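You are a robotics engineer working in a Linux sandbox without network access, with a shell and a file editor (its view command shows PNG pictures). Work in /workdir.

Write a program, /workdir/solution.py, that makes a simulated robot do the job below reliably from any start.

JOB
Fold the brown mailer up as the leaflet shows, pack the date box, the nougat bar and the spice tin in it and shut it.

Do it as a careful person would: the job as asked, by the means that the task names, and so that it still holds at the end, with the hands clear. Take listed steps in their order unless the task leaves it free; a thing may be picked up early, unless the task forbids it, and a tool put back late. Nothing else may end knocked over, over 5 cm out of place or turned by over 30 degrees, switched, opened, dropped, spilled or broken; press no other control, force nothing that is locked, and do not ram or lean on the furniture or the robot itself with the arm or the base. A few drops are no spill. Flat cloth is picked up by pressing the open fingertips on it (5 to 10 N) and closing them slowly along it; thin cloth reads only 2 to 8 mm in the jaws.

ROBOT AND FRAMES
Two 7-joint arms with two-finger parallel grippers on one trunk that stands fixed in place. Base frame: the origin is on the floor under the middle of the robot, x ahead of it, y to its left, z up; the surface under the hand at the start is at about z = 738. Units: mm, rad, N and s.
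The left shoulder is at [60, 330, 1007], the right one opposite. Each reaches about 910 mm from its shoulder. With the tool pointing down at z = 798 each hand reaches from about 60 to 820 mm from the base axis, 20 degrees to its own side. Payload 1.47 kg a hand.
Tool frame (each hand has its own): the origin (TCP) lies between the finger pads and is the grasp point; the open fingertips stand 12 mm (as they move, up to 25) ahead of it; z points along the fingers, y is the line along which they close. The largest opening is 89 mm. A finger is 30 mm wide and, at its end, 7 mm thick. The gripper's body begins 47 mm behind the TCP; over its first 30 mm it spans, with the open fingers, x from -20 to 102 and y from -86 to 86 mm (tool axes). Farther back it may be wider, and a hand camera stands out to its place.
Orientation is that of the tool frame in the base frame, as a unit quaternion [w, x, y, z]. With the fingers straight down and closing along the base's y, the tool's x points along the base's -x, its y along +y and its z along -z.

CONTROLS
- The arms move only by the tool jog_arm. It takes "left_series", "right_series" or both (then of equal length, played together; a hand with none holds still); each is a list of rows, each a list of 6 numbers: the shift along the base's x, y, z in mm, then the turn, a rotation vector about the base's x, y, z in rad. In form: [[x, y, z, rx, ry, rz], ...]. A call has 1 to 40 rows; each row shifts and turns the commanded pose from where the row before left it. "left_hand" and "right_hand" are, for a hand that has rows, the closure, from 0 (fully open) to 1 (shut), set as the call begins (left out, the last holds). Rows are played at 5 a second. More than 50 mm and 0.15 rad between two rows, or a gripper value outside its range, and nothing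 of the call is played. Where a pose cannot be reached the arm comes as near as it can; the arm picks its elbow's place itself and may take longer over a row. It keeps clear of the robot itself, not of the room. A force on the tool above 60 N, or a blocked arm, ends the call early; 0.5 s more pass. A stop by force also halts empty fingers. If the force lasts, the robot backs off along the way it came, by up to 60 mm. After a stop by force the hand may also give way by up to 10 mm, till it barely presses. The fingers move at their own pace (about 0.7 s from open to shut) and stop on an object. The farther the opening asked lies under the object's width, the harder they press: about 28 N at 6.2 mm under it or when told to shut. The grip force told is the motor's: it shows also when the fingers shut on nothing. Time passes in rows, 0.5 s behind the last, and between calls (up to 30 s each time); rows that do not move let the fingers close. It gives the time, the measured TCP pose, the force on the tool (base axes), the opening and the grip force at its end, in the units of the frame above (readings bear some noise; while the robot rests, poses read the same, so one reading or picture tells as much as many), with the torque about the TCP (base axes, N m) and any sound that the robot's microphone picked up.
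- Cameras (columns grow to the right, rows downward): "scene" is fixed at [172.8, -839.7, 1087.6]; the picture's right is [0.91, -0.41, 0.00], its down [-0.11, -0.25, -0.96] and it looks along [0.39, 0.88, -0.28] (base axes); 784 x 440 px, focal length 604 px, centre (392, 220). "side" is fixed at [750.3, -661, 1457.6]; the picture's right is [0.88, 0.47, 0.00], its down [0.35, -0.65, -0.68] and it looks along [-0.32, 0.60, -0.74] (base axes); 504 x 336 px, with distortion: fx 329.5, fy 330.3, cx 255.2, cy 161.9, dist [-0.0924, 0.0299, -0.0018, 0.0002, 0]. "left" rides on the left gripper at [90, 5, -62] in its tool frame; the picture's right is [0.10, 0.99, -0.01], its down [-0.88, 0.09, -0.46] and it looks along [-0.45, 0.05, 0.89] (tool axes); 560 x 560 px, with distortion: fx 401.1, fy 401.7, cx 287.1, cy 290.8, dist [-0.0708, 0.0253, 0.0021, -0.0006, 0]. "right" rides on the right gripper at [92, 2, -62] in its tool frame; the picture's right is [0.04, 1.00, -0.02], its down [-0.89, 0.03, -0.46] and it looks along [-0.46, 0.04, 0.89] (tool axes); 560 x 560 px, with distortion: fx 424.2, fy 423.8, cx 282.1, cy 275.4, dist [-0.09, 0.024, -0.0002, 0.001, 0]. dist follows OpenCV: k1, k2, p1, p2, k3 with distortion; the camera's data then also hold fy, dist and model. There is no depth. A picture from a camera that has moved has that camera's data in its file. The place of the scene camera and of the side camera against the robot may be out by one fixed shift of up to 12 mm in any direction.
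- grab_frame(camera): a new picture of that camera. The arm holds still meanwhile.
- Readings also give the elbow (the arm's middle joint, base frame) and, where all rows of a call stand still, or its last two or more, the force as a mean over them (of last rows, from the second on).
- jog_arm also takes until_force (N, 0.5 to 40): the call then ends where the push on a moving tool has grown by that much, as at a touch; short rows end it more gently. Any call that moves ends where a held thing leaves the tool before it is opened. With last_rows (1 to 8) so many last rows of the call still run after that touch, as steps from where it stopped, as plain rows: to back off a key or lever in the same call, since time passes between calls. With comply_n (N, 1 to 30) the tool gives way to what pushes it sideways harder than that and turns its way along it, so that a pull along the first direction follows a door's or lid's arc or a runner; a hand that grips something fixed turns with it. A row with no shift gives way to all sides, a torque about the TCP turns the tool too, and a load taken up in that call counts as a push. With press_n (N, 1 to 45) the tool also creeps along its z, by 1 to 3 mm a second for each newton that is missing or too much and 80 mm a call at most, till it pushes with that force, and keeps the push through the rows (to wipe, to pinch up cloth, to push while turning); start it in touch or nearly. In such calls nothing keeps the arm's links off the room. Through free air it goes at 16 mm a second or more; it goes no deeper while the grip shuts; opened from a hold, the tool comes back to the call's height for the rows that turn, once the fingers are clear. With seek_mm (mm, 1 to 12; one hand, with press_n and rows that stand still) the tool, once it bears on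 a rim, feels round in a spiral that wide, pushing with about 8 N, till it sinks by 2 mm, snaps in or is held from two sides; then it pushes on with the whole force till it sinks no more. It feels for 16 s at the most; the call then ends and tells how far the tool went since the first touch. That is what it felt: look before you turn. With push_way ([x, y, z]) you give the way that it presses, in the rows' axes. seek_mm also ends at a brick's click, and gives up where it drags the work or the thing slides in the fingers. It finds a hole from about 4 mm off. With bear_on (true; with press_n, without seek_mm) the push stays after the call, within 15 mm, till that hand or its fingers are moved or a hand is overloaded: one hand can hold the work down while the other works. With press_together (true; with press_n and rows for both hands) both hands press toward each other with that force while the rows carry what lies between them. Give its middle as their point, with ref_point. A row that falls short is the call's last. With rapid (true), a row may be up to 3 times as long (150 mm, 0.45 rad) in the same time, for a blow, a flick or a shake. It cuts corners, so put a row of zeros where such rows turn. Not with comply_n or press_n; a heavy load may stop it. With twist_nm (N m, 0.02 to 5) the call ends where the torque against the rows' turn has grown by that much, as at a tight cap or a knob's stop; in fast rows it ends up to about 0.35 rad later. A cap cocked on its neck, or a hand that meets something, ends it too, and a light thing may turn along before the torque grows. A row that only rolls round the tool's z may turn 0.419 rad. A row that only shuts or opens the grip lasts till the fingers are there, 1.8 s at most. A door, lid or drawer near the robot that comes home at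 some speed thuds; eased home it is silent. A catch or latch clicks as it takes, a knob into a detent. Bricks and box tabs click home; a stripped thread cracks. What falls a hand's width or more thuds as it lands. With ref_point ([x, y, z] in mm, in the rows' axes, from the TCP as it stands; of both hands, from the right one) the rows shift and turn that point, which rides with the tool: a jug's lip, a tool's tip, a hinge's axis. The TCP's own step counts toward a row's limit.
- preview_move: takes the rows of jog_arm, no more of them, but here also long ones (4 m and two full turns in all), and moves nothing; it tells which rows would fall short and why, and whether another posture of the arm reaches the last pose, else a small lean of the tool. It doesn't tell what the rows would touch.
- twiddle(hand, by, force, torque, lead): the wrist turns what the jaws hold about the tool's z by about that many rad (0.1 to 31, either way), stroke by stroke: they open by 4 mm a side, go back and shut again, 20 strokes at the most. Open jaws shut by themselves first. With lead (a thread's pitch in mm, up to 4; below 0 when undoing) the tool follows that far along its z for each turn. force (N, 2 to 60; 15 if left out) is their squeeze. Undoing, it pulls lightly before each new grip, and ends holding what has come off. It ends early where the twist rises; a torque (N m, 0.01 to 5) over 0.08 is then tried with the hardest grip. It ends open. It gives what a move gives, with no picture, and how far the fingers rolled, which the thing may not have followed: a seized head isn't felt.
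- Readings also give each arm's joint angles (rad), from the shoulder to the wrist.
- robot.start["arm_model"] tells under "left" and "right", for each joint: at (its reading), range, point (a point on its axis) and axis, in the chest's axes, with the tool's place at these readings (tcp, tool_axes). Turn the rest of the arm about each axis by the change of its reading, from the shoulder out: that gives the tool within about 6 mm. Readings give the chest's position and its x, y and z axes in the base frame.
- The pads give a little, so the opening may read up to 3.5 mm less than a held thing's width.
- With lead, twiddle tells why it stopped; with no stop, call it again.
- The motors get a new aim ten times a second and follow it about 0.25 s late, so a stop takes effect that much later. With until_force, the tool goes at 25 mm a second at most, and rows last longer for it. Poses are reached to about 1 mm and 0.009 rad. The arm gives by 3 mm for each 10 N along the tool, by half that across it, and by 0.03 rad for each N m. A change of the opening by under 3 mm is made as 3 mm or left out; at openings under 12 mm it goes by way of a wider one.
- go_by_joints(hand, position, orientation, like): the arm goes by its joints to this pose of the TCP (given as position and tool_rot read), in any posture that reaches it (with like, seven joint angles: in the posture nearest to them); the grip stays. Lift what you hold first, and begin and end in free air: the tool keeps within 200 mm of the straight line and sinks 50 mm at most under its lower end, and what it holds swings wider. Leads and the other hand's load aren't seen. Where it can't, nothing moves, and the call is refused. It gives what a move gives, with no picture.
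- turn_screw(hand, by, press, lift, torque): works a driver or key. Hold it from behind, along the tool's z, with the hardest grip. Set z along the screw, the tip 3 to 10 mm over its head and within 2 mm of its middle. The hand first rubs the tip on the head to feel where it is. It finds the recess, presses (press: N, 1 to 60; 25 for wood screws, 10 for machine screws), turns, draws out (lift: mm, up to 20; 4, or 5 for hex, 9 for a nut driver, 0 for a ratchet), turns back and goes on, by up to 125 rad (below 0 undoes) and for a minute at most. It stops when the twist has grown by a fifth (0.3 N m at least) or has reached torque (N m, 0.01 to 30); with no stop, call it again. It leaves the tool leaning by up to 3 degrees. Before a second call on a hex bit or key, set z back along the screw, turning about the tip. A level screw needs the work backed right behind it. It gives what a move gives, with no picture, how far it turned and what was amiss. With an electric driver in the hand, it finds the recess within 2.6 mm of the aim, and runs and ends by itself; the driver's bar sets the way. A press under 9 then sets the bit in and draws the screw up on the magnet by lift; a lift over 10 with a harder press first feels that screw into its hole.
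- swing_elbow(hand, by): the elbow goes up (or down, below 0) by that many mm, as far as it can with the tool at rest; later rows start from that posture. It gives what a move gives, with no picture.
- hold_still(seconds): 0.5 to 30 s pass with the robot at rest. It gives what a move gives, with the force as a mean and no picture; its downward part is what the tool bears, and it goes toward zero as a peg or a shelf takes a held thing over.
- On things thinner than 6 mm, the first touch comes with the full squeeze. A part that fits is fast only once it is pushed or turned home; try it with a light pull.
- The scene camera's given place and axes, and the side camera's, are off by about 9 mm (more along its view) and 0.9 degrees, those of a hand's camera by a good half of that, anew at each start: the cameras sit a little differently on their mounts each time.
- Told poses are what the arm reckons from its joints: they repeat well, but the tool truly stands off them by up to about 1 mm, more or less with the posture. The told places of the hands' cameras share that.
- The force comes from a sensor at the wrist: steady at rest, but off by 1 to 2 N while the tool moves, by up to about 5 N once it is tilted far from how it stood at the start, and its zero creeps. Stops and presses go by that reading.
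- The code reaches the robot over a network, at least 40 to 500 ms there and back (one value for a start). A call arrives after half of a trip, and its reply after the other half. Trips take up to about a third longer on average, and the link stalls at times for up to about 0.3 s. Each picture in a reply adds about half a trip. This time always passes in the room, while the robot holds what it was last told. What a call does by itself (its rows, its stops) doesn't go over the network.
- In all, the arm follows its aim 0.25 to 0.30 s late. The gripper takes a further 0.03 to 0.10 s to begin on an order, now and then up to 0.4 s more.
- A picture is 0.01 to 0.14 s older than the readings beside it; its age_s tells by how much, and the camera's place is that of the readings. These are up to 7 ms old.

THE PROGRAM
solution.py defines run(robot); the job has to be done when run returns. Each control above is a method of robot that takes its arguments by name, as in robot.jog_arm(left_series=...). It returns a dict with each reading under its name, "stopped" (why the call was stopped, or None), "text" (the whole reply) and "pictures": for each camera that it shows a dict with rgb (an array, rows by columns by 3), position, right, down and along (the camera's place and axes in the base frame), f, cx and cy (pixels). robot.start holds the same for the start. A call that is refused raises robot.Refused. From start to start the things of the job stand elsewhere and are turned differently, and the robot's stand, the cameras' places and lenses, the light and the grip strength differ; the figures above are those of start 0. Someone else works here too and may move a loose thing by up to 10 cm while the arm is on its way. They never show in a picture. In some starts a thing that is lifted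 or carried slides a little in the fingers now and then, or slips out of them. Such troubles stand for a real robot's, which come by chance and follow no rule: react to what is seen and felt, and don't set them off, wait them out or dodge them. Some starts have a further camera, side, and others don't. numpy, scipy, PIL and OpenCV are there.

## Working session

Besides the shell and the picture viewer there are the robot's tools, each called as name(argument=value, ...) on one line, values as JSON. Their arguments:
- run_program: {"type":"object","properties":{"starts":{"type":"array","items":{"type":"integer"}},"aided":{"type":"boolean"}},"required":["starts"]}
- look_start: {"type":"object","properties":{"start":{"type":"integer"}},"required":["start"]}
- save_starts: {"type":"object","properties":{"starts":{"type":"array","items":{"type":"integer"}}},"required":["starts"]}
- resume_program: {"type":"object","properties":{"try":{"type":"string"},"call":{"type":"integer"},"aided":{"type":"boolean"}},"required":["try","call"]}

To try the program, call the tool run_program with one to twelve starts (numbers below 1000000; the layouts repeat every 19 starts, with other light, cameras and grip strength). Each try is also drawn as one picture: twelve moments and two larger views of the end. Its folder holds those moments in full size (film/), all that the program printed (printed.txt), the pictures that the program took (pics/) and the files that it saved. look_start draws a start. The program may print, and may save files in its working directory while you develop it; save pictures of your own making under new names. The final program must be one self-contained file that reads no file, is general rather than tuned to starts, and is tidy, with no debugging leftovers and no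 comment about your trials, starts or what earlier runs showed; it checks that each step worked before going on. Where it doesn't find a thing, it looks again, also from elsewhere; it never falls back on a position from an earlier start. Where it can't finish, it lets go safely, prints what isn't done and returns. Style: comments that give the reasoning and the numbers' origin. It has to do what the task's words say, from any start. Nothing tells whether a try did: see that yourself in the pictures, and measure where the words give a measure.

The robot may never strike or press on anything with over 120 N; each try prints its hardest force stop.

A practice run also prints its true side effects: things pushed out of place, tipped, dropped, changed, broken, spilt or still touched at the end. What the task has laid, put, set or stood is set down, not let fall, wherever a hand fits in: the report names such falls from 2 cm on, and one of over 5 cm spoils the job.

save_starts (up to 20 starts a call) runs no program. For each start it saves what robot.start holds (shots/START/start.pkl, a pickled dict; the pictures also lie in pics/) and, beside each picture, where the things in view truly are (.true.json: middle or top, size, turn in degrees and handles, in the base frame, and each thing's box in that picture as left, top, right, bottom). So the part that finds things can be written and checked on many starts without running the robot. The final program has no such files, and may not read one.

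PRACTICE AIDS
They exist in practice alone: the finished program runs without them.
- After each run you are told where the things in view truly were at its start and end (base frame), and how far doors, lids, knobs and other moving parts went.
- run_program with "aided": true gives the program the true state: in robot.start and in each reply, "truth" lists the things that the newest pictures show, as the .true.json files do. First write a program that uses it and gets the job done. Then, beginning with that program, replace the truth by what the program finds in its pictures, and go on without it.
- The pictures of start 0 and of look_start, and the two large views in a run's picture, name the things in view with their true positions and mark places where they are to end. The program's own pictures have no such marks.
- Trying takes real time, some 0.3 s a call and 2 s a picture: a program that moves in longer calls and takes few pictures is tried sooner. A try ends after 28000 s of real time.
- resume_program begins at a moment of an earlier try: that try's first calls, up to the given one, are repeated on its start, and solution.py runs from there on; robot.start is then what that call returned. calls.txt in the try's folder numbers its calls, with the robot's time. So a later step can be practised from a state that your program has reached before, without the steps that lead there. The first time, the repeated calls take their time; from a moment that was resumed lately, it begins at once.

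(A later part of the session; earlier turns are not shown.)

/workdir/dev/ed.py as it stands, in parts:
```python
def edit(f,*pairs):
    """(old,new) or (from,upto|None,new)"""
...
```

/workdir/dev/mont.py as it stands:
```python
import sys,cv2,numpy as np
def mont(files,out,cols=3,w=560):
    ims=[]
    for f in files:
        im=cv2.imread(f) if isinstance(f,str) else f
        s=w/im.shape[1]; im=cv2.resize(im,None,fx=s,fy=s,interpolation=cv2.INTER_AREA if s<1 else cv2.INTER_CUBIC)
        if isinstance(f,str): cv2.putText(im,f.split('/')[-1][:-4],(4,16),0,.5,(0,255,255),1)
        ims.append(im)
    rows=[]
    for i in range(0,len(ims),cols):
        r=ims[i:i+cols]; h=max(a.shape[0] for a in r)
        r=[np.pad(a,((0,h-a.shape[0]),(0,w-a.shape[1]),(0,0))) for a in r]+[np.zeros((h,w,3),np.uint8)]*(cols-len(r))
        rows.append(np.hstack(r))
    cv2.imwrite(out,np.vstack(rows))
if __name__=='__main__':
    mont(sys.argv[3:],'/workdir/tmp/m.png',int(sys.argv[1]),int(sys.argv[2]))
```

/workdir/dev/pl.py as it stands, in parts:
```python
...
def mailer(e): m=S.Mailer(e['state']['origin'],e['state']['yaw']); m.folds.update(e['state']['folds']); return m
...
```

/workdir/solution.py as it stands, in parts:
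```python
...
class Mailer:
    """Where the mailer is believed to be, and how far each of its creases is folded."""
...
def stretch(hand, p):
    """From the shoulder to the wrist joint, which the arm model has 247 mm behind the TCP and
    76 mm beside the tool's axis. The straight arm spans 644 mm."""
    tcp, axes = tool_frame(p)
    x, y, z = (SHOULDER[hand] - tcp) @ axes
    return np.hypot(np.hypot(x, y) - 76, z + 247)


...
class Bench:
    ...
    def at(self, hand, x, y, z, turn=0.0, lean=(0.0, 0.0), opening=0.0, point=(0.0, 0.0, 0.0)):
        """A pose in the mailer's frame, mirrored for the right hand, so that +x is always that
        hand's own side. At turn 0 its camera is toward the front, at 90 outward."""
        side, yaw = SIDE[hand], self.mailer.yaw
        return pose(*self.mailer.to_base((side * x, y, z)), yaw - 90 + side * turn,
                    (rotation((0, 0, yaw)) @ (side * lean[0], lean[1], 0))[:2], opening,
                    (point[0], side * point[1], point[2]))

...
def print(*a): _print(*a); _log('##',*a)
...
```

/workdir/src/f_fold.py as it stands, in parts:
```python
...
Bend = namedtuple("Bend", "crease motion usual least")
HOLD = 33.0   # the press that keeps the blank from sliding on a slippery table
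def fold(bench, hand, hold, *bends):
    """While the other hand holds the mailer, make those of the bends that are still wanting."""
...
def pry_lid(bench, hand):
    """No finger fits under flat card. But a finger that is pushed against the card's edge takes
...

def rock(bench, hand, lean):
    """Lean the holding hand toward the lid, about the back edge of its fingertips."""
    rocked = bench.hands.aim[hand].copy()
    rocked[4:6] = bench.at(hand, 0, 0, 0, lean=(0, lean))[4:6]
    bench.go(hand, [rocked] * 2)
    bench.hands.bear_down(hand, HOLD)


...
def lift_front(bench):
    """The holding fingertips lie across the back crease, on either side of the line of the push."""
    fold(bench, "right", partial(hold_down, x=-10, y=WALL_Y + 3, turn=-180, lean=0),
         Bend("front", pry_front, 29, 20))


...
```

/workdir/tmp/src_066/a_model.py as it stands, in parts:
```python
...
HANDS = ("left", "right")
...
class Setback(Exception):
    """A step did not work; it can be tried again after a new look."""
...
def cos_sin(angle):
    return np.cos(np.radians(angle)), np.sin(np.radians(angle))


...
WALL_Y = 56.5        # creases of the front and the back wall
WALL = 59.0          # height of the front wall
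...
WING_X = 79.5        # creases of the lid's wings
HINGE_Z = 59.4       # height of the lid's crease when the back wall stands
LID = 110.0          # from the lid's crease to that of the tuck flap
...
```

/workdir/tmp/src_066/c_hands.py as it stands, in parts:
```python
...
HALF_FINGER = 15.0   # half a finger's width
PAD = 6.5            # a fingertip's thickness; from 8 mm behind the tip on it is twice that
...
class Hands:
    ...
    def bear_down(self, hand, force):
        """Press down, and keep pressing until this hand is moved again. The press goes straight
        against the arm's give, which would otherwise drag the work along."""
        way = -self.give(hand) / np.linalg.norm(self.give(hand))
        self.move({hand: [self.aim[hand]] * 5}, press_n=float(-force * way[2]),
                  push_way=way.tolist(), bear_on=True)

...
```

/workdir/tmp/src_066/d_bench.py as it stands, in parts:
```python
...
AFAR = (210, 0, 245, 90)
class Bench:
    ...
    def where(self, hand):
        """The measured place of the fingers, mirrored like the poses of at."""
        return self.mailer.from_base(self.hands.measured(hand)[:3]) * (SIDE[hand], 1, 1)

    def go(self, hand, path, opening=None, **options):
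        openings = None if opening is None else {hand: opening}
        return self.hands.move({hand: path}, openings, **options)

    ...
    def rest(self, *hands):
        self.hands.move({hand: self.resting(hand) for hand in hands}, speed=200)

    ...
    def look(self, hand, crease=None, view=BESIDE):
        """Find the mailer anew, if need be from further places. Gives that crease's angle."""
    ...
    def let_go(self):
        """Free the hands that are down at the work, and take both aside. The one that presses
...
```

```bash
cd /workdir; sed -n 25,95p tmp/src_066/f_fold.py; cat dev/xp.py; cat tmp/x1.py
```

```text
                raise Setback(f"the {crease} crease isn't bent far enough")
    bench.let_go()


def hold_down(bench, hand, x=185.0, y=0.0, turn=90.0, lean=22.0):
    """Pin the blank with the open fingertips. The hand leans outward to leave the middle free."""
    bench.go(hand, [bench.at(hand, x, y, z, turn, (lean, 0), FULL, (HALF_FINGER, 0, 0))
                    for z in (100, 30, 18, 7)], FULL)
    bench.hands.bear_down(hand, 33)


def level_beside(bench, hand, down):
    """Lower a hand to the pose down. Gives the height at which its fingertips are sure to meet
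    the card's edge: just into the table, or lower where the card overhangs the table."""
    if bench.go(hand, down, speed=15, until_force=3):
        return bench.where(hand)[2] - 0.8
    return -6.0


def pry_front(bench, hand):
    """No finger fits under flat card. But a pad that is pushed hard against the card's edge takes
    the edge up with it by friction, and the crease keeps enough of that bend for a finger."""
    def finger(y, z):
        return bench.at(hand, -18, y, z, 90, point=(0, -PAD, 0))

    bench.go(hand, [finger(-125, z) for z in (120, 30, 8)], 0)
    low = level_beside(bench, hand, finger(-124, -5))
    # Both arms together yield by about 1 mm for each newton, and the edge needs over 10 N.
    # The pushing arm also yields upward, by a quarter as much, and would ride over the edge.
    into = 14 + (0, 2, -2, 1)[bench.tries]
    arc = [finger(into - WALL_Y - WALL * c, low - c * into / 4 + 54 * s)
           for c, s in map(cos_sin, range(0, 61, 5))]
    bench.go(hand, [*np.linspace(finger(-119, low), arc[0], 5), *arc, arc[-1],
                    finger(-105, 42), finger(-122, 40), finger(-125, 90)])


def pry_lid(bench, hand):
    """The lid is taken at the tuck flap's side edge, where no crease can buckle under the push."""
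    def finger(x, angle, low, radius=186):
        c, s = cos_sin(angle)
        return bench.at(hand, x, WALL_Y + radius * c, low + radius * s, 90,
                        point=(-HALF_FINGER, 0, 0))

    bench.go(hand, [bench.at(hand, 150, 60, 100, 90)] + [finger(84, 0, z, 184) for z in (60, 8)], 0)
    low = level_beside(bench, hand, finger(84, 0, -6, 184))
    # The holding hand yields by twisting, so that 13 mm into the edge are a push of only 7 N.
    into = 75 - 13 - 2 * bench.tries
    bench.go(hand, [finger(82, 0, low, 184), finger(into, 0, low)], speed=15)
    bench.go(hand, [finger(into, angle, low) for angle in (*range(2, 54, 3), 53, 44, 34, 25)]
             + [finger(90, 22, low), finger(130, 30, low)])


def lift_front(bench):
    """The holding hand stands as near to the line of the push as there is room."""
    bench.rest(*HANDS)
    fold(bench, "right", partial(hold_down, x=64), Bend("front", pry_front, 29, 20))


def lift_lid(bench):
    """The holding hand stands close to the back crease, so that the push twists it least."""
    fold(bench, "right", partial(hold_down, x=-10, y=17, turn=0, lean=0),
         Bend("back", pry_lid, 12, 7))


def sweep_front(bench, hand):
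    """The finger's smooth narrow side pushes; the camera is turned away from the leaflet."""
    def finger(y, z):
        return bench.at(hand, -30, y, z, -180, point=(HALF_FINGER, 0, 0))

    def behind(angle):
        c, s = cos_sin(angle)

# ---- experiment helpers
def tr(b,tag='',cams=('scene',),keys=('outer','top','inner','ear','front wall','back wall')):
    b.robot.T={}
    for c in cams:
        try: b.robot.grab_frame(camera=c)
        except Exception as e: _log('no',c)
    T=b.robot.T; _log('@%d'%b.robot.n,tag,_f(_truepose(T) or [],1),' '.join('%s=%.1f'%(_AB(n),T['brown mailer '+t]['now']) for n,t in _TN.items() if 'brown mailer '+t in T and any(k in t for k in keys)))
def place(b,x,y,z,yaw): b.mailer.origin[:]=x,y,z; b.mailer.yaw=yaw
def only(f): STEPS[:]=[('x',f)]*(_DEV.get('first',0)+1); _DEV['tries']=1
def tl(b,tag):
    b.robot.T={}
    for c in ('scene','right','left'):
        b.robot.grab_frame(camera=c)
    _log('@%d'%b.robot.n,tag,_f(_truepose(b.robot.T) or [],1),' '.join('%s=%.1f/z%.0f'%(_AB(n[13:]),t['now'],t['centre'][2]-b.table) for n,t in sorted(b.robot.T.items()) if 'lid' in n or 'tuck' in n or 'front wall' in n or 'back wall' in n))
def x(b):
    _DEV['fd']=1
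    hand='right'
    b.rest(*HANDS)
    b.look(hand, view=AFAR)
    hold_down(b,'left',x=64)
    b.look(hand,'front')
    def finger(y, z, roll=0, turn=87):
        return b.at(hand, -35, y, z, turn, (roll,-4), FULL, (-HALF_FINGER, FULL/2, 0))
    def arc(into,a,roll=0,turn=87):
        c,s=cos_sin(a)
        return finger(into - WALL_Y - WALL * c, low - c * into / 4 + 54 * s,roll,turn)
    b.go(hand, [b.at(hand, 30, -80, 140, 90)]+[finger(-125, z) for z in (100, 30, 8)], FULL)
    low = level_beside(b, hand, finger(-124, -5))
    I=12
    b.go(hand,[arc(i,0) for i in (0,4,8,I)])
    for a,r,t in [(3,0,87),(6,5,87),(9,10,87),(9,10,91),(9,10,94)]+[(a,10,94) for a in (12,15,18,22,26,30,40,50,60)]:
        b.go(hand,arc(I,a,r,t))
        tr(b,'a %d r %d t %d at %s'%(a,r,t,_f(b.where(hand),1)),keys=('front wall',))
        if a>8 and np.linalg.norm(b.hands.force(hand)[:2])<1.5: break
only(x)
```

```bash
cd /workdir
dev/mk final; python - <<'E'
import solution as S, numpy as np
class B(S.Bench):
    def __init__(s): s.mailer=S.Mailer((520,0,738),90)
b=B()
for X in (520,500,480):
    b.mailer.origin[0]=X
    for x in (-18,26,70):
        print(X,x,[round(S.stretch('right',b.at('right',x,-115.5+7,3,90,(0,-l),point=(0,-S.PAD,0)))) for l in (0,5,10,15,20,25,30)])
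E
cat dev/xl; cat dev/ss; sed -n 1,40p dev/stand.py
```

```text
520 -18 [596, 617, 638, 659, 680, 702, 723]
520 26 [574, 596, 617, 639, 661, 683, 705]
520 70 [555, 577, 599, 622, 644, 667, 689]
500 -18 [579, 599, 620, 641, 663, 684, 705]
500 26 [557, 578, 599, 621, 643, 665, 686]
500 70 [537, 559, 581, 603, 626, 648, 670]
480 -18 [562, 582, 603, 624, 645, 666, 687]
480 26 [539, 560, 582, 603, 625, 647, 668]
480 70 [519, 540, 563, 585, 607, 629, 651]
#!/bin/bash
# compact log of the last experiment: right hand only
grep -v -E "/look|/rest|/lift|let_go|ease_off" $(ls -d runs/* | tail -1)/log.txt | sed -E 's/^ *([0-9]+) [^ ]+ t[0-9]+ L\[[^]]*\](F\[[^]]*\])[^ ]* R\[[^]]*\]/\1 L\2 R/; s/w[0-9.]+\/[0-9.]+//' | awk '/^@/{print p, $0; p=""; next} {if(p)print p; p=$0} END{print p}' | cut -c1-${1:-150}
#!/bin/bash
# stand-in: ss FIRST LAST [sim args]
cd /workdir; dev/mk first=$1 last=$2 tries=${TR:-1} extra=dev/stand.py; shift; shift; python dev/sim.py --pose 515,0,90 "$@" 2>&1 | sed -E 's/w-1\.[0-9]//; s/F\[-?0 -?0 -?0\]//g; s#/0##g' | grep -E '^[^ ]|^  |:.*:|!|reach'

def _look2(s,hand,crease=None,view=BESIDE):
    s.hands.move({hand:[s.at(hand,*view)]},{hand:FULL},speed=220); s.robot.T={}; s.robot.grab_frame(camera=hand); T=s.robot.T
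    x,y,s.mailer.yaw=_truepose(T); s.mailer.origin[:]=x,y,736.8
    for n in [crease,PANELS[crease].parent] if crease else []:
        if n!='bottom': s.mailer.folds[n]=T.get('brown mailer '+_TN[n],{}).get('now',0)
    _report(s,'look'); return s.mailer.folds.get(crease)
Bench.look=_look2
_g=Bench.go
def _go(s,hand,path,opening=None,**o):
    if o.get('until_force')==18: s.hands.clicks[hand]+=2
    return _g(s,hand,path,opening,**o)
Bench.go=_go
STEPS[13:16]=[('skip',lambda b:None)]*3
```

```bash
cd /workdir; python - <<'E'
import sys; sys.path.insert(0,'dev')
from ed import edit
s=open('src/f_fold.py').read()
a=s.index('def pry_lid'); b=s.index('def rock')
new='''def pry_lid(bench, hand):
    """No finger fits under flat card. But a finger that is pushed against the card's edge takes
    the edge up with it by friction, and as soon as there is room it leans over and scoops it. The
    lid is taken at the tuck flap's side edge, where no crease can buckle under the push."""
    def finger(into, angle, low):
        c, s = cos_sin(angle)
        return bench.at(hand, TUCK_X - into, WALL_Y + 185 * c, low + 185 * s, -90,
                        (min(5 * angle, 35), 0), point=(HALF_FINGER, 0, 0))

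    bench.go(hand, [bench.at(hand, 200, 100, 120, -20)] + [finger(-9, 0, z) for z in (60, 8)], 0)
    # The tips go just into the table, or lower where the lid overhangs it.
    touched = bench.go(hand, finger(-9, 0, -6), speed=15, until_force=3)
    low = bench.where(hand)[2] - 0.8 if touched else -6.0
    # The holding hand yields by twisting, so that 13 mm into the edge are a push of only 7 N.
    into = 11 + bench.tries
    bench.go(hand, [finger(-7, 0, low), finger(into, 0, low)], speed=15)
    bench.go(hand, [finger(into + min(angle / 2, 3), angle, low)
                    for angle in (*range(1, 8), *range(10, 56, 5), 55, 45, 35, 25)]
             + [finger(-15, 22, low), finger(-55, 30, low)])


def lift_lid(bench):
    bench.rest(*HANDS)
    fold(bench, "right", partial(hold_down, x=30), Bend("back", pry_lid, 12, 7))


'''
open('src/f_fold.py','w').write(s[:a]+new+s[b:])
edit('a_model.py',('HINGE_Z = 59.4','TUCK_X = 75.0        # side edges of the tuck flap\nHINGE_Z = 59.4'))
E
dev/ss 3 3 | cut -c1-200 | head -40
```

```text
The mailer is folded, packed and shut.
== 3 lift the lid's edge (try 0) call 0 t0
@3 look [515.0 -0.0 736.8 90.0] err[0.0 0.0 0.0] sh[]
 5 hold_down:1105/bear_down t14 L[18.0 3.3 8.2]F[-4 -6 29]w89.1  L+pad/base:15 L-pad/base:14
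@7 look [513.8 1.1 736.8 90.0] err[0.0 0.0 0.0] sh[]
 9 pry_lid:1119 t21 L[17.7 3.7 8.1]F[-3 -3 29]w89.1 R[-99.0 241.5 -0.1] as was asked R-pad/table:2
 10 pry_lid:1123 t23 L[19.9 4.7 8.0]F[1 -1 29]w89.1 R[-83.2 243.0 -0.0]F[-7 2 2]  R-pad/table:6 R+pad/TF:5 R-pad/TF:1 R+pad/table:4
 11 pry_lid:1124 t29 L[21.1 5.5 7.8]F[2 -0 28]w89.1 R[-142.3 216.7 83.0]  R-pad/table:3 R+pad/TF:6 R-pad/TF:0
@14 look [510.4 4.3 736.8 88.1] err[0.0 0.0 0.0] sh[] B=20(20)
 15 ease_off:579 t37 L[12.2 -3.8 11.7]w88.7  L+pad/base:12 L-pad/base:12
## The mailer is folded, packed and shut.
## end t43 real 7 cpu 8
```

```bash
cd /workdir; python - <<'E'
import sys; sys.path.insert(0,'dev')
from ed import edit
s=open('src/f_fold.py').read()
a=s.index('def rock'); b=s.index('def sweep_front')
new='''def lift_front(bench):
    """The short front wall is too stiff to be taken up by a fingertip's very end. But when one
    hand presses just behind the bent back crease, the bottom tips up against its slanted tips, and
    the front edge meets the other hand's finger 19 mm above its end. A push buckles it upward."""
    tipped = 8

    def holder(z):
        return bench.at("left", -13, WALL_Y + 6, z, -180, (0, tipped), point=(HALF_FINGER, 0, 0))

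    def finger(angle, into, above=0):
        c, s = cos_sin(tipped + angle)
        return bench.at("right", 26, into - WALL_Y - WALL * c,
                        2 * WALL_Y * cos_sin(tipped)[1] + WALL * s - 19 + above, 90,
                        point=(0, -2 * PAD, 0))

    bench.look("right", view=AFAR)
    bench.go("left", [holder(z) for z in (130, 30, 18, 8)], 0)
    bench.hands.bear_down("left", HOLD)
    bench.go("right", [finger(0, -10, above) for above in (120, 30, 0)], 0)
    # Both arms together yield by about 1 mm for each newton.
    bench.go("right", [finger(0, 0), finger(0, 6)]
             + [finger(angle, np.interp(angle, [25, 60], [11 + bench.tries, 7]))
                for angle in (*range(0, 61, 5), 60)]
             + [finger(45, 0), finger(25, -12), finger(25, -14, 70)])
    bench.let_go()
    bench.mailer.folds["front"] = 29
    if bench.look("right", "front") < 20:
        raise Setback("the front crease isn't bent far enough")


'''
open('src/f_fold.py','w').write(s[:a]+new+s[b:])
edit('f_fold.py',('Bend("back", pry_lid, 12, 7)','Bend("back", pry_lid, 18, 10)'))
E
dev/ss 3 5 | cut -c1-200 | tail -32
```

```text
@3 look [515.0 -0.0 736.8 90.0] err[0.0 0.0 0.0] sh[]
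 5 hold_down:1105/bear_down t14 L[18.0 3.3 8.2]F[-4 -6 29]w89.1  L+pad/base:15 L-pad/base:14
@7 look [513.8 1.1 736.8 90.0] err[0.0 0.0 0.0] sh[]
 9 pry_lid:1119 t21 L[17.7 3.7 8.1]F[-3 -3 29]w89.1 R[-99.0 241.5 -0.1] as was asked R-pad/table:2
 10 pry_lid:1123 t23 L[19.9 4.7 8.0]F[1 -1 29]w89.1 R[-83.2 243.0 -0.0]F[-7 2 2]  R-pad/table:6 R+pad/TF:5 R-pad/TF:1 R+pad/table:4
 11 pry_lid:1124 t29 L[21.1 5.5 7.8]F[2 -0 28]w89.1 R[-142.3 216.7 83.0]  R-pad/table:3 R+pad/TF:6 R-pad/TF:0
@14 look [510.4 4.3 736.8 88.1] err[0.0 0.0 0.0] sh[] B=20(20)
 15 ease_off:579 t37 L[12.2 -3.8 11.7]w88.7  L+pad/base:12 L-pad/base:12
== 4 lift the front wall's edge (try 0) call 17 t43
@19 look [512.4 1.2 736.8 88.0] err[0.0 0.0 0.0] sh[] B=20(20)
 21 lift_front:1151/bear_down t54 L[-10.7 51.1 5.0]F[-5 -5 29]  L+pad/BW:12 L-pad/BW:19 L+pad/base:1 L-pad/base:2
 23 lift_front:1154 t62 L[-9.6 53.4 4.8]F[-3 -2 28] R[-26.0 -133.0 98.9]w-1.1  R+fing/FW:4 L+pad/base:8
 26 ease_off:579 t65 L[-12.6 48.1 8.1]w16.9  L+pad/BW:9 L-pad/BW:15
@30 look [509.3 4.2 736.8 87.7] err[0.0 0.0 0.0] sh[] F=27(27) B=20(12)
== 5 fold up the front and the back wall (try 0) call 30 t76
@32 look [509.3 4.2 736.8 87.7] err[0.0 0.0 0.0] sh[] F=27(27) B=20(12)
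 34 hold_down:1105/bear_down t83 L[172.1 5.2 7.7]F[-2 -5 30]w89.2  L+pad/RIW:17 L-pad/RIW:13
@36 look [507.7 5.3 736.8 87.6] err[0.0 0.0 0.0] sh[] F=27(27) B=20(12)
 37 sweep_front:1173 t92 L[172.0 6.3 6.9]F[-1 -1 27]w89.1 R[30.0 -137.0 10.0]   rIK!39
 38 sweep_front:1174 t95 L[172.7 7.3 6.4]F[1 1 26]w89.1 R[30.2 -46.9 35.8]F[0 -3 4]  R+pad/FW:8 R-pad/FW:1 rIK!4
 39 sweep_front:1175/wait t96 L[172.7 7.2 6.4]F[1 1 26]w89.1  R+pad/FW:4
 40 sweep_front:1176 t98 L[172.5 7.3 6.1]F[0 1 25]w89.1 R[30.0 -125.0 130.0]  R+pad/FW:3 rIK!48
 41 fold:1095/rest t103 L[172.4 7.6 5.5]F[0 1 24]w89.0 R[-228.1 -51.8 150.0]   rIK!8
@43 look [501.3 5.4 736.8 85.3] err[0.0 0.0 0.0] sh[] F=74(74) B=20(12)
@45 look [501.3 5.4 736.8 85.3] err[0.0 0.0 0.0] sh[] F=74(74) B=12(12)
 47 sweep_back:1193 t119 L[172.3 8.6 3.9]F[-0 2 19]w89.0 R[30.0 38.5 29.9]F[-0 2 3]  R+pad/TF:2 R-pad/TF:0 R+pad/lid:5 R-pad/lid:1 R+pad/BW:5 R-pad/BW:0
 48 sweep_back:1194/wait t119 L[172.3 8.6 3.8]F[-0 2 19]w89.0  R+pad/BW:3
 49 sweep_back:1195 t125 L[172.3 8.5 3.3]F[-0 2 17]w88.9 R[-220.0 0.0 200.0]  R+pad/BW:3 R+pad/lid:1 R-pad/lid:2
@52 look [505.3 6.0 736.8 85.0] err[0.0 0.0 0.0] sh[] F=74(74) B=75(75)
 53 ease_off:579 t130 L[170.6 7.9 7.3]F[1 0 6]w88.7  L+pad/RIW:6 L-pad/RIW:10
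## The mailer is folded, packed and shut.
## end t135 real 21 cpu 21
```

```bash
cd /workdir; dev/mk first=3 last=4 tries=2 run=066_start38
```

```text
resume at call 140
```

resume_program(try="066_start38", call=140, aided=true)

```text
start 38: the program ran to its end; ended at 352 s after 31 calls; force stops 0; side effects: none; picture: runs/076_start38/film.png
truly, at the start (base frame, mm): brown mailer middle [526.0, -83.0, 740.0], turned 13.0 degrees; date box middle [646.0, 200.0, 747.0], turned -87.0 degrees; brown mailer inside top [525.0, -79.0, 741.0], turned 13.0 degrees; nougat bar middle [544.0, -395.0, 747.0], turned -104.0 degrees; spice tin middle [423.0, -280.0, 748.0], turned 29.0 degrees; brown mailer lid middle [488.0, 82.0, 740.0], turned to -0.0 degrees (shut 90.0, open 0.0); brown mailer back wall middle [507.0, 0.0, 740.0], turned to -0.0 degrees (shut 90.0, open 0.0); brown mailer left lid wing middle [390.0, 60.0, 740.0], turned to 0.0 degrees (shut 90.0, open 0.0); brown mailer left back ear middle [398.0, -26.0, 740.0], turned to 0.0 degrees (shut 90.0, open 0.0); brown mailer tuck flap middle [470.0, 160.0, 740.0], turned to -0.0 degrees (shut 90.0, open 0.0); brown mailer right lid wing middle [586.0, 105.0, 740.0], turned to 0.0 degrees (shut 90.0, open 0.0); brown mailer right back ear middle [617.0, 24.0, 740.0], turned to 0.0 degrees (shut 90.0, open 0.0); brown mailer left outer wall middle [409.0, -110.0, 740.0], turned to -0.0 degrees (shut 90.0, open 0.0); brown mailer left wall top middle [378.0, -117.0, 740.0], turned to -0.0 degrees (shut 90.0, open 0.0); brown mailer left inner wall middle [347.0, -124.0, 740.0], turned to 0.0 degrees (shut 90.0, open 0.0); brown mailer right outer wall middle [643.0, -56.0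, 740.0], turned to -0.0 degrees (shut 90.0, open 0.0)
truly, at the end (base frame, mm): brown mailer middle [517.0, 3.0, 740.0], turned 88.0 degrees; date box middle [697.0, 262.0, 747.0], turned -45.0 degrees; brown mailer inside top [513.0, 4.0, 741.0], turned 88.0 degrees; nougat bar middle [544.0, -395.0, 747.0], turned -104.0 degrees; spice tin middle [411.0, -309.0, 748.0], turned 31.0 degrees; brown mailer right inner wall middle [523.0, 187.0, 741.0], turned to -0.0 degrees (shut 90.0, open 0.0); brown mailer right wall top middle [522.0, 156.0, 741.0], turned to 0.0 degrees (shut 90.0, open 0.0); brown mailer right outer wall middle [521.0, 123.0, 740.0], turned to 0.9 degrees (shut 90.0, open 0.0); brown mailer right front ear middle [603.0, 113.0, 751.0], turned to -1.2 degrees (shut 90.0, open 0.0); brown mailer right back ear middle [437.0, 119.0, 746.0], turned to 0.1 degrees (shut 90.0, open 0.0); brown mailer left wall top middle [512.0, -149.0, 741.0], turned to 0.0 degrees (shut 90.0, open 0.0); brown mailer left inner wall middle [510.0, -181.0, 741.0], turned to 0.0 degrees (shut 90.0, open 0.0); brown mailer left outer wall middle [513.0, -117.0, 740.0], turned to 0.9 degrees (shut 90.0, open 0.0); brown mailer left front ear middle [595.0, -112.0, 751.0], turned to -0.7 degrees (shut 90.0, open 0.0); brown mailer right lid wing middle [353.0, 110.0, 764.0], turned to 0.0 degrees (shut 90.0, open 0.0); brown mailer left back ear middle [429.0, -106.0, 746.0], turned to 0.3 degrees (shut 90.0, open 0.0)
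truly, parts that move: brown mailer lid turns from 90 (shut) to 0 (open) degrees: -0 at the start, -0 to 0.3 on the way, -0 at the end; brown mailer back wall turns from 90 (shut) to 0 (open) degrees: -0 at the start, -0 to 16.8 on the way, 12.3 at the end; brown mailer left lid wing turns from 90 (shut) to 0 (open) degrees: 0 at the start, 0 to 0 on the way, 0 at the end; brown mailer left back ear turns from 90 (shut) to 0 (open) degrees: 0 at the start, 0 to 0.3 on the way, 0.3 at the end; brown mailer tuck flap turns from 90 (shut) to 0 (open) degrees: -0 at the start, -0 to -0 on the way, -0 at the end; brown mailer right lid wing turns from 90 (shut) to 0 (open) degrees: 0 at the start, 0 to 0 on the way, 0 at the end; brown mailer right back ear turns from 90 (shut) to 0 (open) degrees: 0 at the start, 0 to 0.1 on the way, 0.1 at the end; brown mailer left outer wall turns from 90 (shut) to 0 (open) degrees: -0 at the start, -0 to 2.5 on the way, 0.9 at the end
The mailer is folded, packed and shut.
```

```bash
cd /workdir; grep -v -E "/rest|/lift|let_go|ease_off" $(ls -d runs/* | tail -1)/log.txt | cut -c1-190 | head -50
```

```text
== 3 lift the lid's edge (try 0) call 140 t261
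 142 fold:1083/look t268 R[-209.8 0.3 256.5]F[-0 0 0]w88.4/0 
@143 look [520.7 0.3 738.6 90.1] err[0.3 -0.6 -0.2] sh[0.79 0.79] 
 144 hold_down:1103 t273 L[16.2 -0.5 12.8]F[-0 0 0]w88.8/0 
 145 hold_down:1105/bear_down t275 L[17.3 4.4 7.9]F[-3 2 27]w90.1/0.8 
 146 fold:1089/look t277 L[17.5 4.0 7.3]F[-3 1 30]w90.4/2 R[-150.5 0.5 256.7]F[-0 0 0]w88.4/0 
@147 look [520.4 0.4 738.6 90.1] err[0.0 -0.6 -0.1] sh[0.57 0.57 0.57 0.57] 
 148 pry_lid:1117 t283 L[17.5 3.8 7.2]F[-4 0 31]w90.4/1.8 R[-99.4 241.8 8.0]F[-0 -0 1]w0.0/15 
 149 pry_lid:1119 t285 L[17.6 3.7 7.2]F[-4 0 31]w90.4/1.9 R[-100.4 241.2 -6.5]F[-0 0 1]w0.0/16 
 150 pry_lid:1123 t288 L[20.3 4.2 6.4]F[-1 0 32]w91.1/2.7 R[-81.4 242.5 -7.2]F[-3 1 0]w0.0/15 
 151 pry_lid:1124 t294 L[21.1 4.5 5.8]F[-0 1 33]w91.1/2.4 R[-142.8 217.1 76.9]F[-0 0 0]w0.0/16 
 153 fold:1096/look t302 L[21.1 4.6 5.7]F[-0 2 33]w91.1/2.5 R[-150.2 0.5 256.8]F[-0 0 1]w88.8/0 
@154 look [519.1 2.2 738.6 88.3] err[-0.1 -1.4 0.1] sh[0.56 0.58 0.56 0.58] B=19(17)
== 4 lift the front wall's edge (try 0) call 158 t312
 159 lift_front:1149/look t316 R[-209.4 -0.1 256.4]F[-0 -0 0]w88.8/0.1 
@160 look [519.5 1.9 738.6 88.2] err[0.1 -1.0 -0.2] sh[0.80 0.80] B=18
 161 lift_front:1150 t323 L[-13.5 48.8 9.9]F[-0 0 -0]w0.0/11 
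 162 lift_front:1151/bear_down t325 L[-12.4 50.4 4.9]F[-1 -4 26]w0.0/15 
 163 lift_front:1152 t329 L[-12.3 50.4 4.9]F[-1 -3 30]w0.0/15 R[-25.9 -136.7 4.1]F[-0 -0 0]w0.0/17 
 164 lift_front:1154 t334 L[-12.5 51.2 4.8]F[-1 -3 31]w0.0/15 R[-25.9 -132.1 98.1]F[-0 0 0]w0.0/17 
 170 lift_front:1160/look t352 R[-149.6 -1.2 257.0]F[0 0 0]w88.8/0 
@171 look [517.5 1.9 738.6 87.9] err[0.5 -1.5 -0.2] sh[0.57 0.73 0.57 0.73] F=26 B=13
## The mailer is folded, packed and shut.
## end t352 real 90 cpu 2
```

```bash
cd /workdir
dev/st 066_start47 9 0 190 | tail -32
```

```text
 245 draw_ears:1254 t662 R[-87.5 -0.9 50.8]F[-0 -0 3]w28.5/0 
 246 pinch_ears:1266 t665 L[87.7 0.6 29.4]F[0 0 0]w40.0/0 
 247 pinch_ears:1268 t667 L[88.2 -0.4 5.7]F[1 1 4]w16.0/0.7 
 248 pinch:1259/grip t668 L[88.4 -0.1 5.3]F[1 -2 2]w3.2/20 
 249 hold_upright:1292/lift t670 R[-87.7 0.2 129.6]F[-0 -1 0]w30.7/0.2 
 250 hold_upright:1293/look t672 R[-149.9 -0.3 256.6]F[-0 -1 0]w89.0/0 
@251 look [514.6 0.1 742.8 86.6]  sh[0.74 0.74] F=87 B=86 LO=38
 252 roll_inner_wall:1354/look t674 R[-149.6 -0.3 256.8]F[-0 -1 0]w89.0/0.1 
@253 look [514.7 0.4 742.8 86.6]  sh[0.74 0.75 0.74 0.75] F=88 B=86 LO=38
 254 raise_outer_wall:1327 t682 R[-236.8 -8.8 16.3]F[-1 -1 1]w0.0/18 
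 255 raise_outer_wall:1330 t684 L[89.8 -1.5 5.4]F[0 0 -0]w3.2/20 
 256 raise_outer_wall:1331 t685 R[-198.9 -8.3 15.9]F[-1 -1 1]w0.0/19 
 257 raise_outer_wall:1332 t687 L[88.3 -1.1 5.0]F[1 0 4]w3.2/20 R[-189.3 -8.3 39.1]F[-1 -1 -1]w0.0/17 
 258 raise_outer_wall:1333/bear_down t689 L[88.2 -1.0 4.8]F[1 -0 14]w3.2/19 
 259 raise_outer_wall:1334 t694 L[88.2 -1.1 4.5]F[0 -0 14]w3.2/20 R[-96.2 -7.8 100.3]F[-1 0 1]w0.0/18 
 260 roll_inner_wall:1356 t696 L[88.2 -1.1 4.4]F[0 0 14]w3.2/21 R[-56.0 -8.6 64.6]F[0 0 2]w0.0/19 
 261 roll_inner_wall:1357 t697 L[88.2 -1.1 4.4]F[1 0 14]w3.2/20 R[-83.8 -8.1 63.7]F[-0 -2 2]w60.8/1 
 262 roll_inner_wall:1358 t699 L[88.2 -1.2 4.3]F[0 -0 14]w3.2/20 R[-82.1 -8.2 40.2]F[0 0 4]w61.4/1 
 263 roll_inner_wall:1361 t700 L[88.2 -1.2 4.3]F[0 -0 14]w3.2/20 R[-71.7 -4.3 35.9]F[-0 -2 1]w44.5/0.6 
 264 roll_inner_wall:1361 t701 L[88.2 -1.2 4.2]F[0 0 14]w3.2/20 R[-74.8 -4.5 20.9]F[0 -0 3]w36.5/0.7 
 265 roll_inner_wall:1361 t703 L[88.2 -1.1 4.2]F[0 -0 14]w3.2/21 R[-76.5 -4.6 8.5]F[1 -1 2]w33.6/0.6 
 266 lock_inner_wall:1371 t705 L[87.9 -1.0 4.1]F[0 1 14]w3.2/20 R[-83.7 -4.2 8.7]F[5 -1 0]w16.6/22 
 267 lock_inner_wall:1378 t706 L[87.5 -1.2 3.6]F[-1 -1 13]w3.2/20 R[-88.1 -4.0 7.3]F[-1 2 0]w9.3/23 
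 268 lock_inner_wall:1379/grip t708 L[87.5 -1.2 3.6]F[-1 -0 13]w3.2/20 R[-87.0 -4.3 7.3]F[0 -1 -0]w13.1/0.2 
 269 lock_inner_wall:1381 t711 L[87.5 -1.3 3.5]F[-1 -0 13]w3.2/20 R[-88.0 34.6 27.0]F[-1 -1 -0]w13.1/0 
 270 lock_inner_wall:1382 t714 L[87.5 -1.3 3.5]F[-1 1 16]w2.9/19 R[-86.1 31.7 15.3]F[-2 2 3]w13.4/0.1 heard: click, click | stopped in row 13 (right hand): touch
 271 lock_inner_wall:1383 t717 L[87.6 -1.2 3.4]F[-1 0 15]w2.9/21 R[-87.7 -4.8 21.2]F[-0 -1 0]w13.1/0 
 272 ease_off:578 t718 L[87.6 -1.2 3.4]F[-1 0 16]w3.2/20 R[-87.5 -4.5 21.8]F[-0 -0 0]w31.4/0.1 
 273 free:700/lift t720 L[87.6 -1.3 3.4]F[-1 0 15]w3.2/20 R[-87.7 -4.7 112.4]F[0 -0 0]w31.4/0 
 274 ease_off:578 t721 L[88.0 -0.3 3.1]F[-0 1 3]w21.1/0.1 
 275 free:700/lift t724 L[88.5 -1.5 92.3]F[-0 1 -1]w21.1/0.2 
 276 let_go:715 t726 L[231.6 -21.0 149.1]F[-0 1 -1]w21.1/0.4 R[-227.8 -49.3 148.8]F[-0 -0 -0]w31.4/0 
```

```bash
cd /workdir; dev/st 066_start46 9 0 190 | tail -12; cat dev/st; ls runs/066_start47 runs/066_start47/film
```

```text
 246 roll_inner_wall:1361 t646 L[88.5 -0.4 5.2]F[0 -1 13]w2.9/25 R[-75.4 -3.6 20.4]F[2 2 1]w34.7/1.1 
 247 roll_inner_wall:1361 t647 L[88.5 -0.4 5.2]F[0 -1 13]w2.9/25 R[-77.6 -4.4 8.8]F[2 0 1]w34.7/0.5 
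 248 lock_inner_wall:1371 t649 L[88.7 -0.4 5.2]F[-0 -1 13]w2.9/25 R[-86.9 -3.6 8.0]F[3 2 -1]w9.1/28 
 249 lock_inner_wall:1379/grip t650 L[88.6 -0.4 5.2]F[0 -1 13]w2.9/25 R[-87.2 -4.1 8.0]F[1 1 -1]w13.1/0.1 
 250 lock_inner_wall:1381 t653 L[88.3 -0.1 5.1]F[0 -0 14]w2.9/25 R[-87.3 34.0 28.1]F[1 1 -1]w13.1/0.1 
 251 lock_inner_wall:1382 t656 L[88.7 -0.6 5.0]F[0 -1 14]w3.2/24 R[-85.3 28.6 15.0]F[-0 3 2]w13.1/0.3 heard: click, click | stopped in row 14 (right hand): touch
 252 lock_inner_wall:1383 t659 L[88.4 -0.6 4.9]F[-0 -2 14]w3.2/25 R[-87.6 -3.4 21.5]F[0 1 -1]w13.1/0.1 
 253 ease_off:578 t660 L[88.4 -0.6 4.9]F[-0 -1 14]w3.2/25 R[-87.6 -3.3 21.9]F[0 1 -1]w31.2/0 
 254 free:700/lift t662 L[88.5 -0.5 4.9]F[-0 -2 12]w3.2/25 R[-87.6 -3.5 112.1]F[1 1 -1]w31.2/0.1 
 255 ease_off:578 t663 L[87.9 -0.1 5.4]F[0 -0 6]w20.8/0.1 
 256 free:700/lift t665 L[88.6 1.0 91.4]F[-0 -0 -1]w20.8/0 
 257 let_go:715 t667 L[232.1 -3.9 149.4]F[-0 -0 -1]w20.8/0 R[-225.0 -58.6 149.5]F[0 1 -0]w31.2/0.1 
#!/bin/bash
# st RUNDIR STEP [TRY] [width]: the log lines of one step
awk -v s="$2" -v t="(try ${3:-0})" '/^== /{on=($2==s && index($0,t))} on' $(ls /workdir/runs/$1/log.txt 2>/dev/null || ls /workdir/runs/$1*/log.txt) | cut -c1-${4:-165}
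runs/066_start47:
calls.txt
film
film.png
log.txt
pics
pics.pkl
printed.txt
solution.py
states.json

runs/066_start47/film:
00_0s.png
01_34s.png
02_58s.png
03_99s.png
04_142s.png
05_185s.png
06_236s.png
07_306s.png
08_383s.png
09_530s.png
10_659s.png
11_777s.png
```

```bash
cd /workdir; ls runs/066_start47/pics | tail -12; python dev/pl.py 066_start47 2 500 278 280 2>&1 | tail -3; python - <<'E'
from PIL import Image
im=Image.open('runs/066_start47/film.png'); print(im.size)
w,h=im.size
im.crop((0,int(h*0.52),w,h)).save('tmp/c.png')
E
dev/st 066_start47 10 0 190 | head
```

```text
338_right.json
338_right.png
340_right.json
340_right.png
342_right.json
342_right.png
345_right.json
345_right.png
347_right.json
347_right.png
350_right.json
350_right.png
(1280, 1000)
== 10 fold the left side wall (try 0) call 276 t726
 277 pinch_wall:1302/look t730 R[-150.1 0.1 256.3]F[-0 -1 -0]w89.0/0.1 
 279 pinch_wall:1302/look t732 R[-159.1 -40.2 296.5]F[-0 -1 -0]w89.0/0.1 
 281 pinch_wall:1302/look t734 R[-189.9 30.2 326.5]F[0 -0 0]w89.0/0.1 
@282 look [514.7 0.4 742.8 86.6]  sh[0.00 0.16 0.07 0.08 0.00 0.07] F=89 B=89 LO=38
## Setback while trying to fold the left side wall: the mailer doesn't show as it should
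 283 let_go:715 t738 L[231.8 -21.4 148.9]F[-0 1 -1]w21.1/0.3 R[-227.7 -49.5 160.9]F[-0 -1 0]w89.0/0 
```

View /workdir/tmp/c.png

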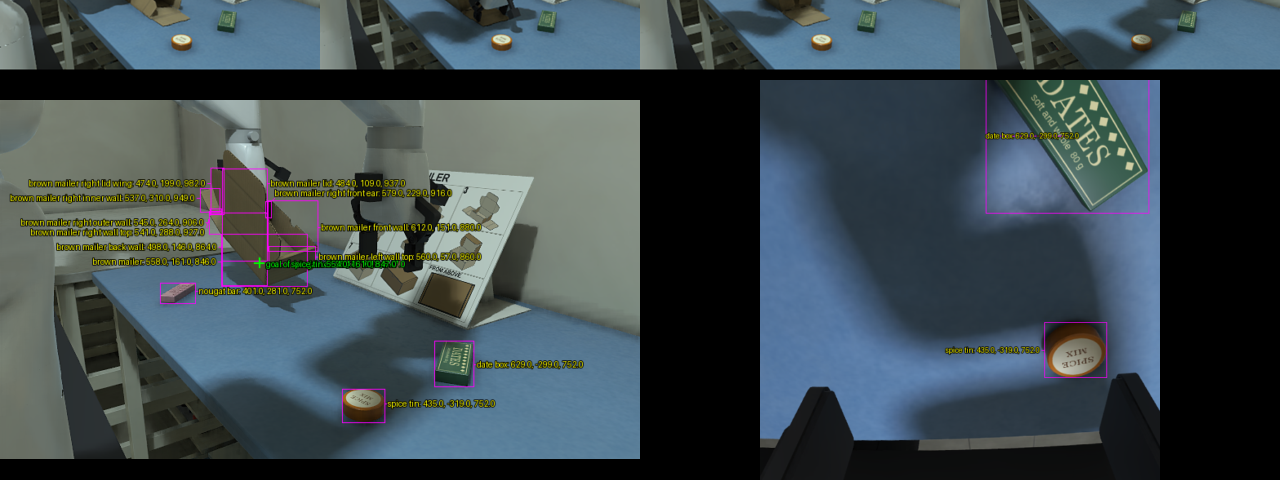

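```bash
cd /workdir; python - <<'E'
from PIL import Image
im=Image.open('runs/066_start47/film/11_777s.png'); print(im.size)
w,h=im.size
im.crop((int(w*.27),int(h*.08),int(w*.55),int(h*.6))).resize((880,915),Image.LANCZOS).save('tmp/c.png')
E
ls runs/066_start47/pics | grep left | tail -6
```

```text
(640, 400)
258_left.json
258_left.png
268_left.json
268_left.png
270_left.json
270_left.png
```

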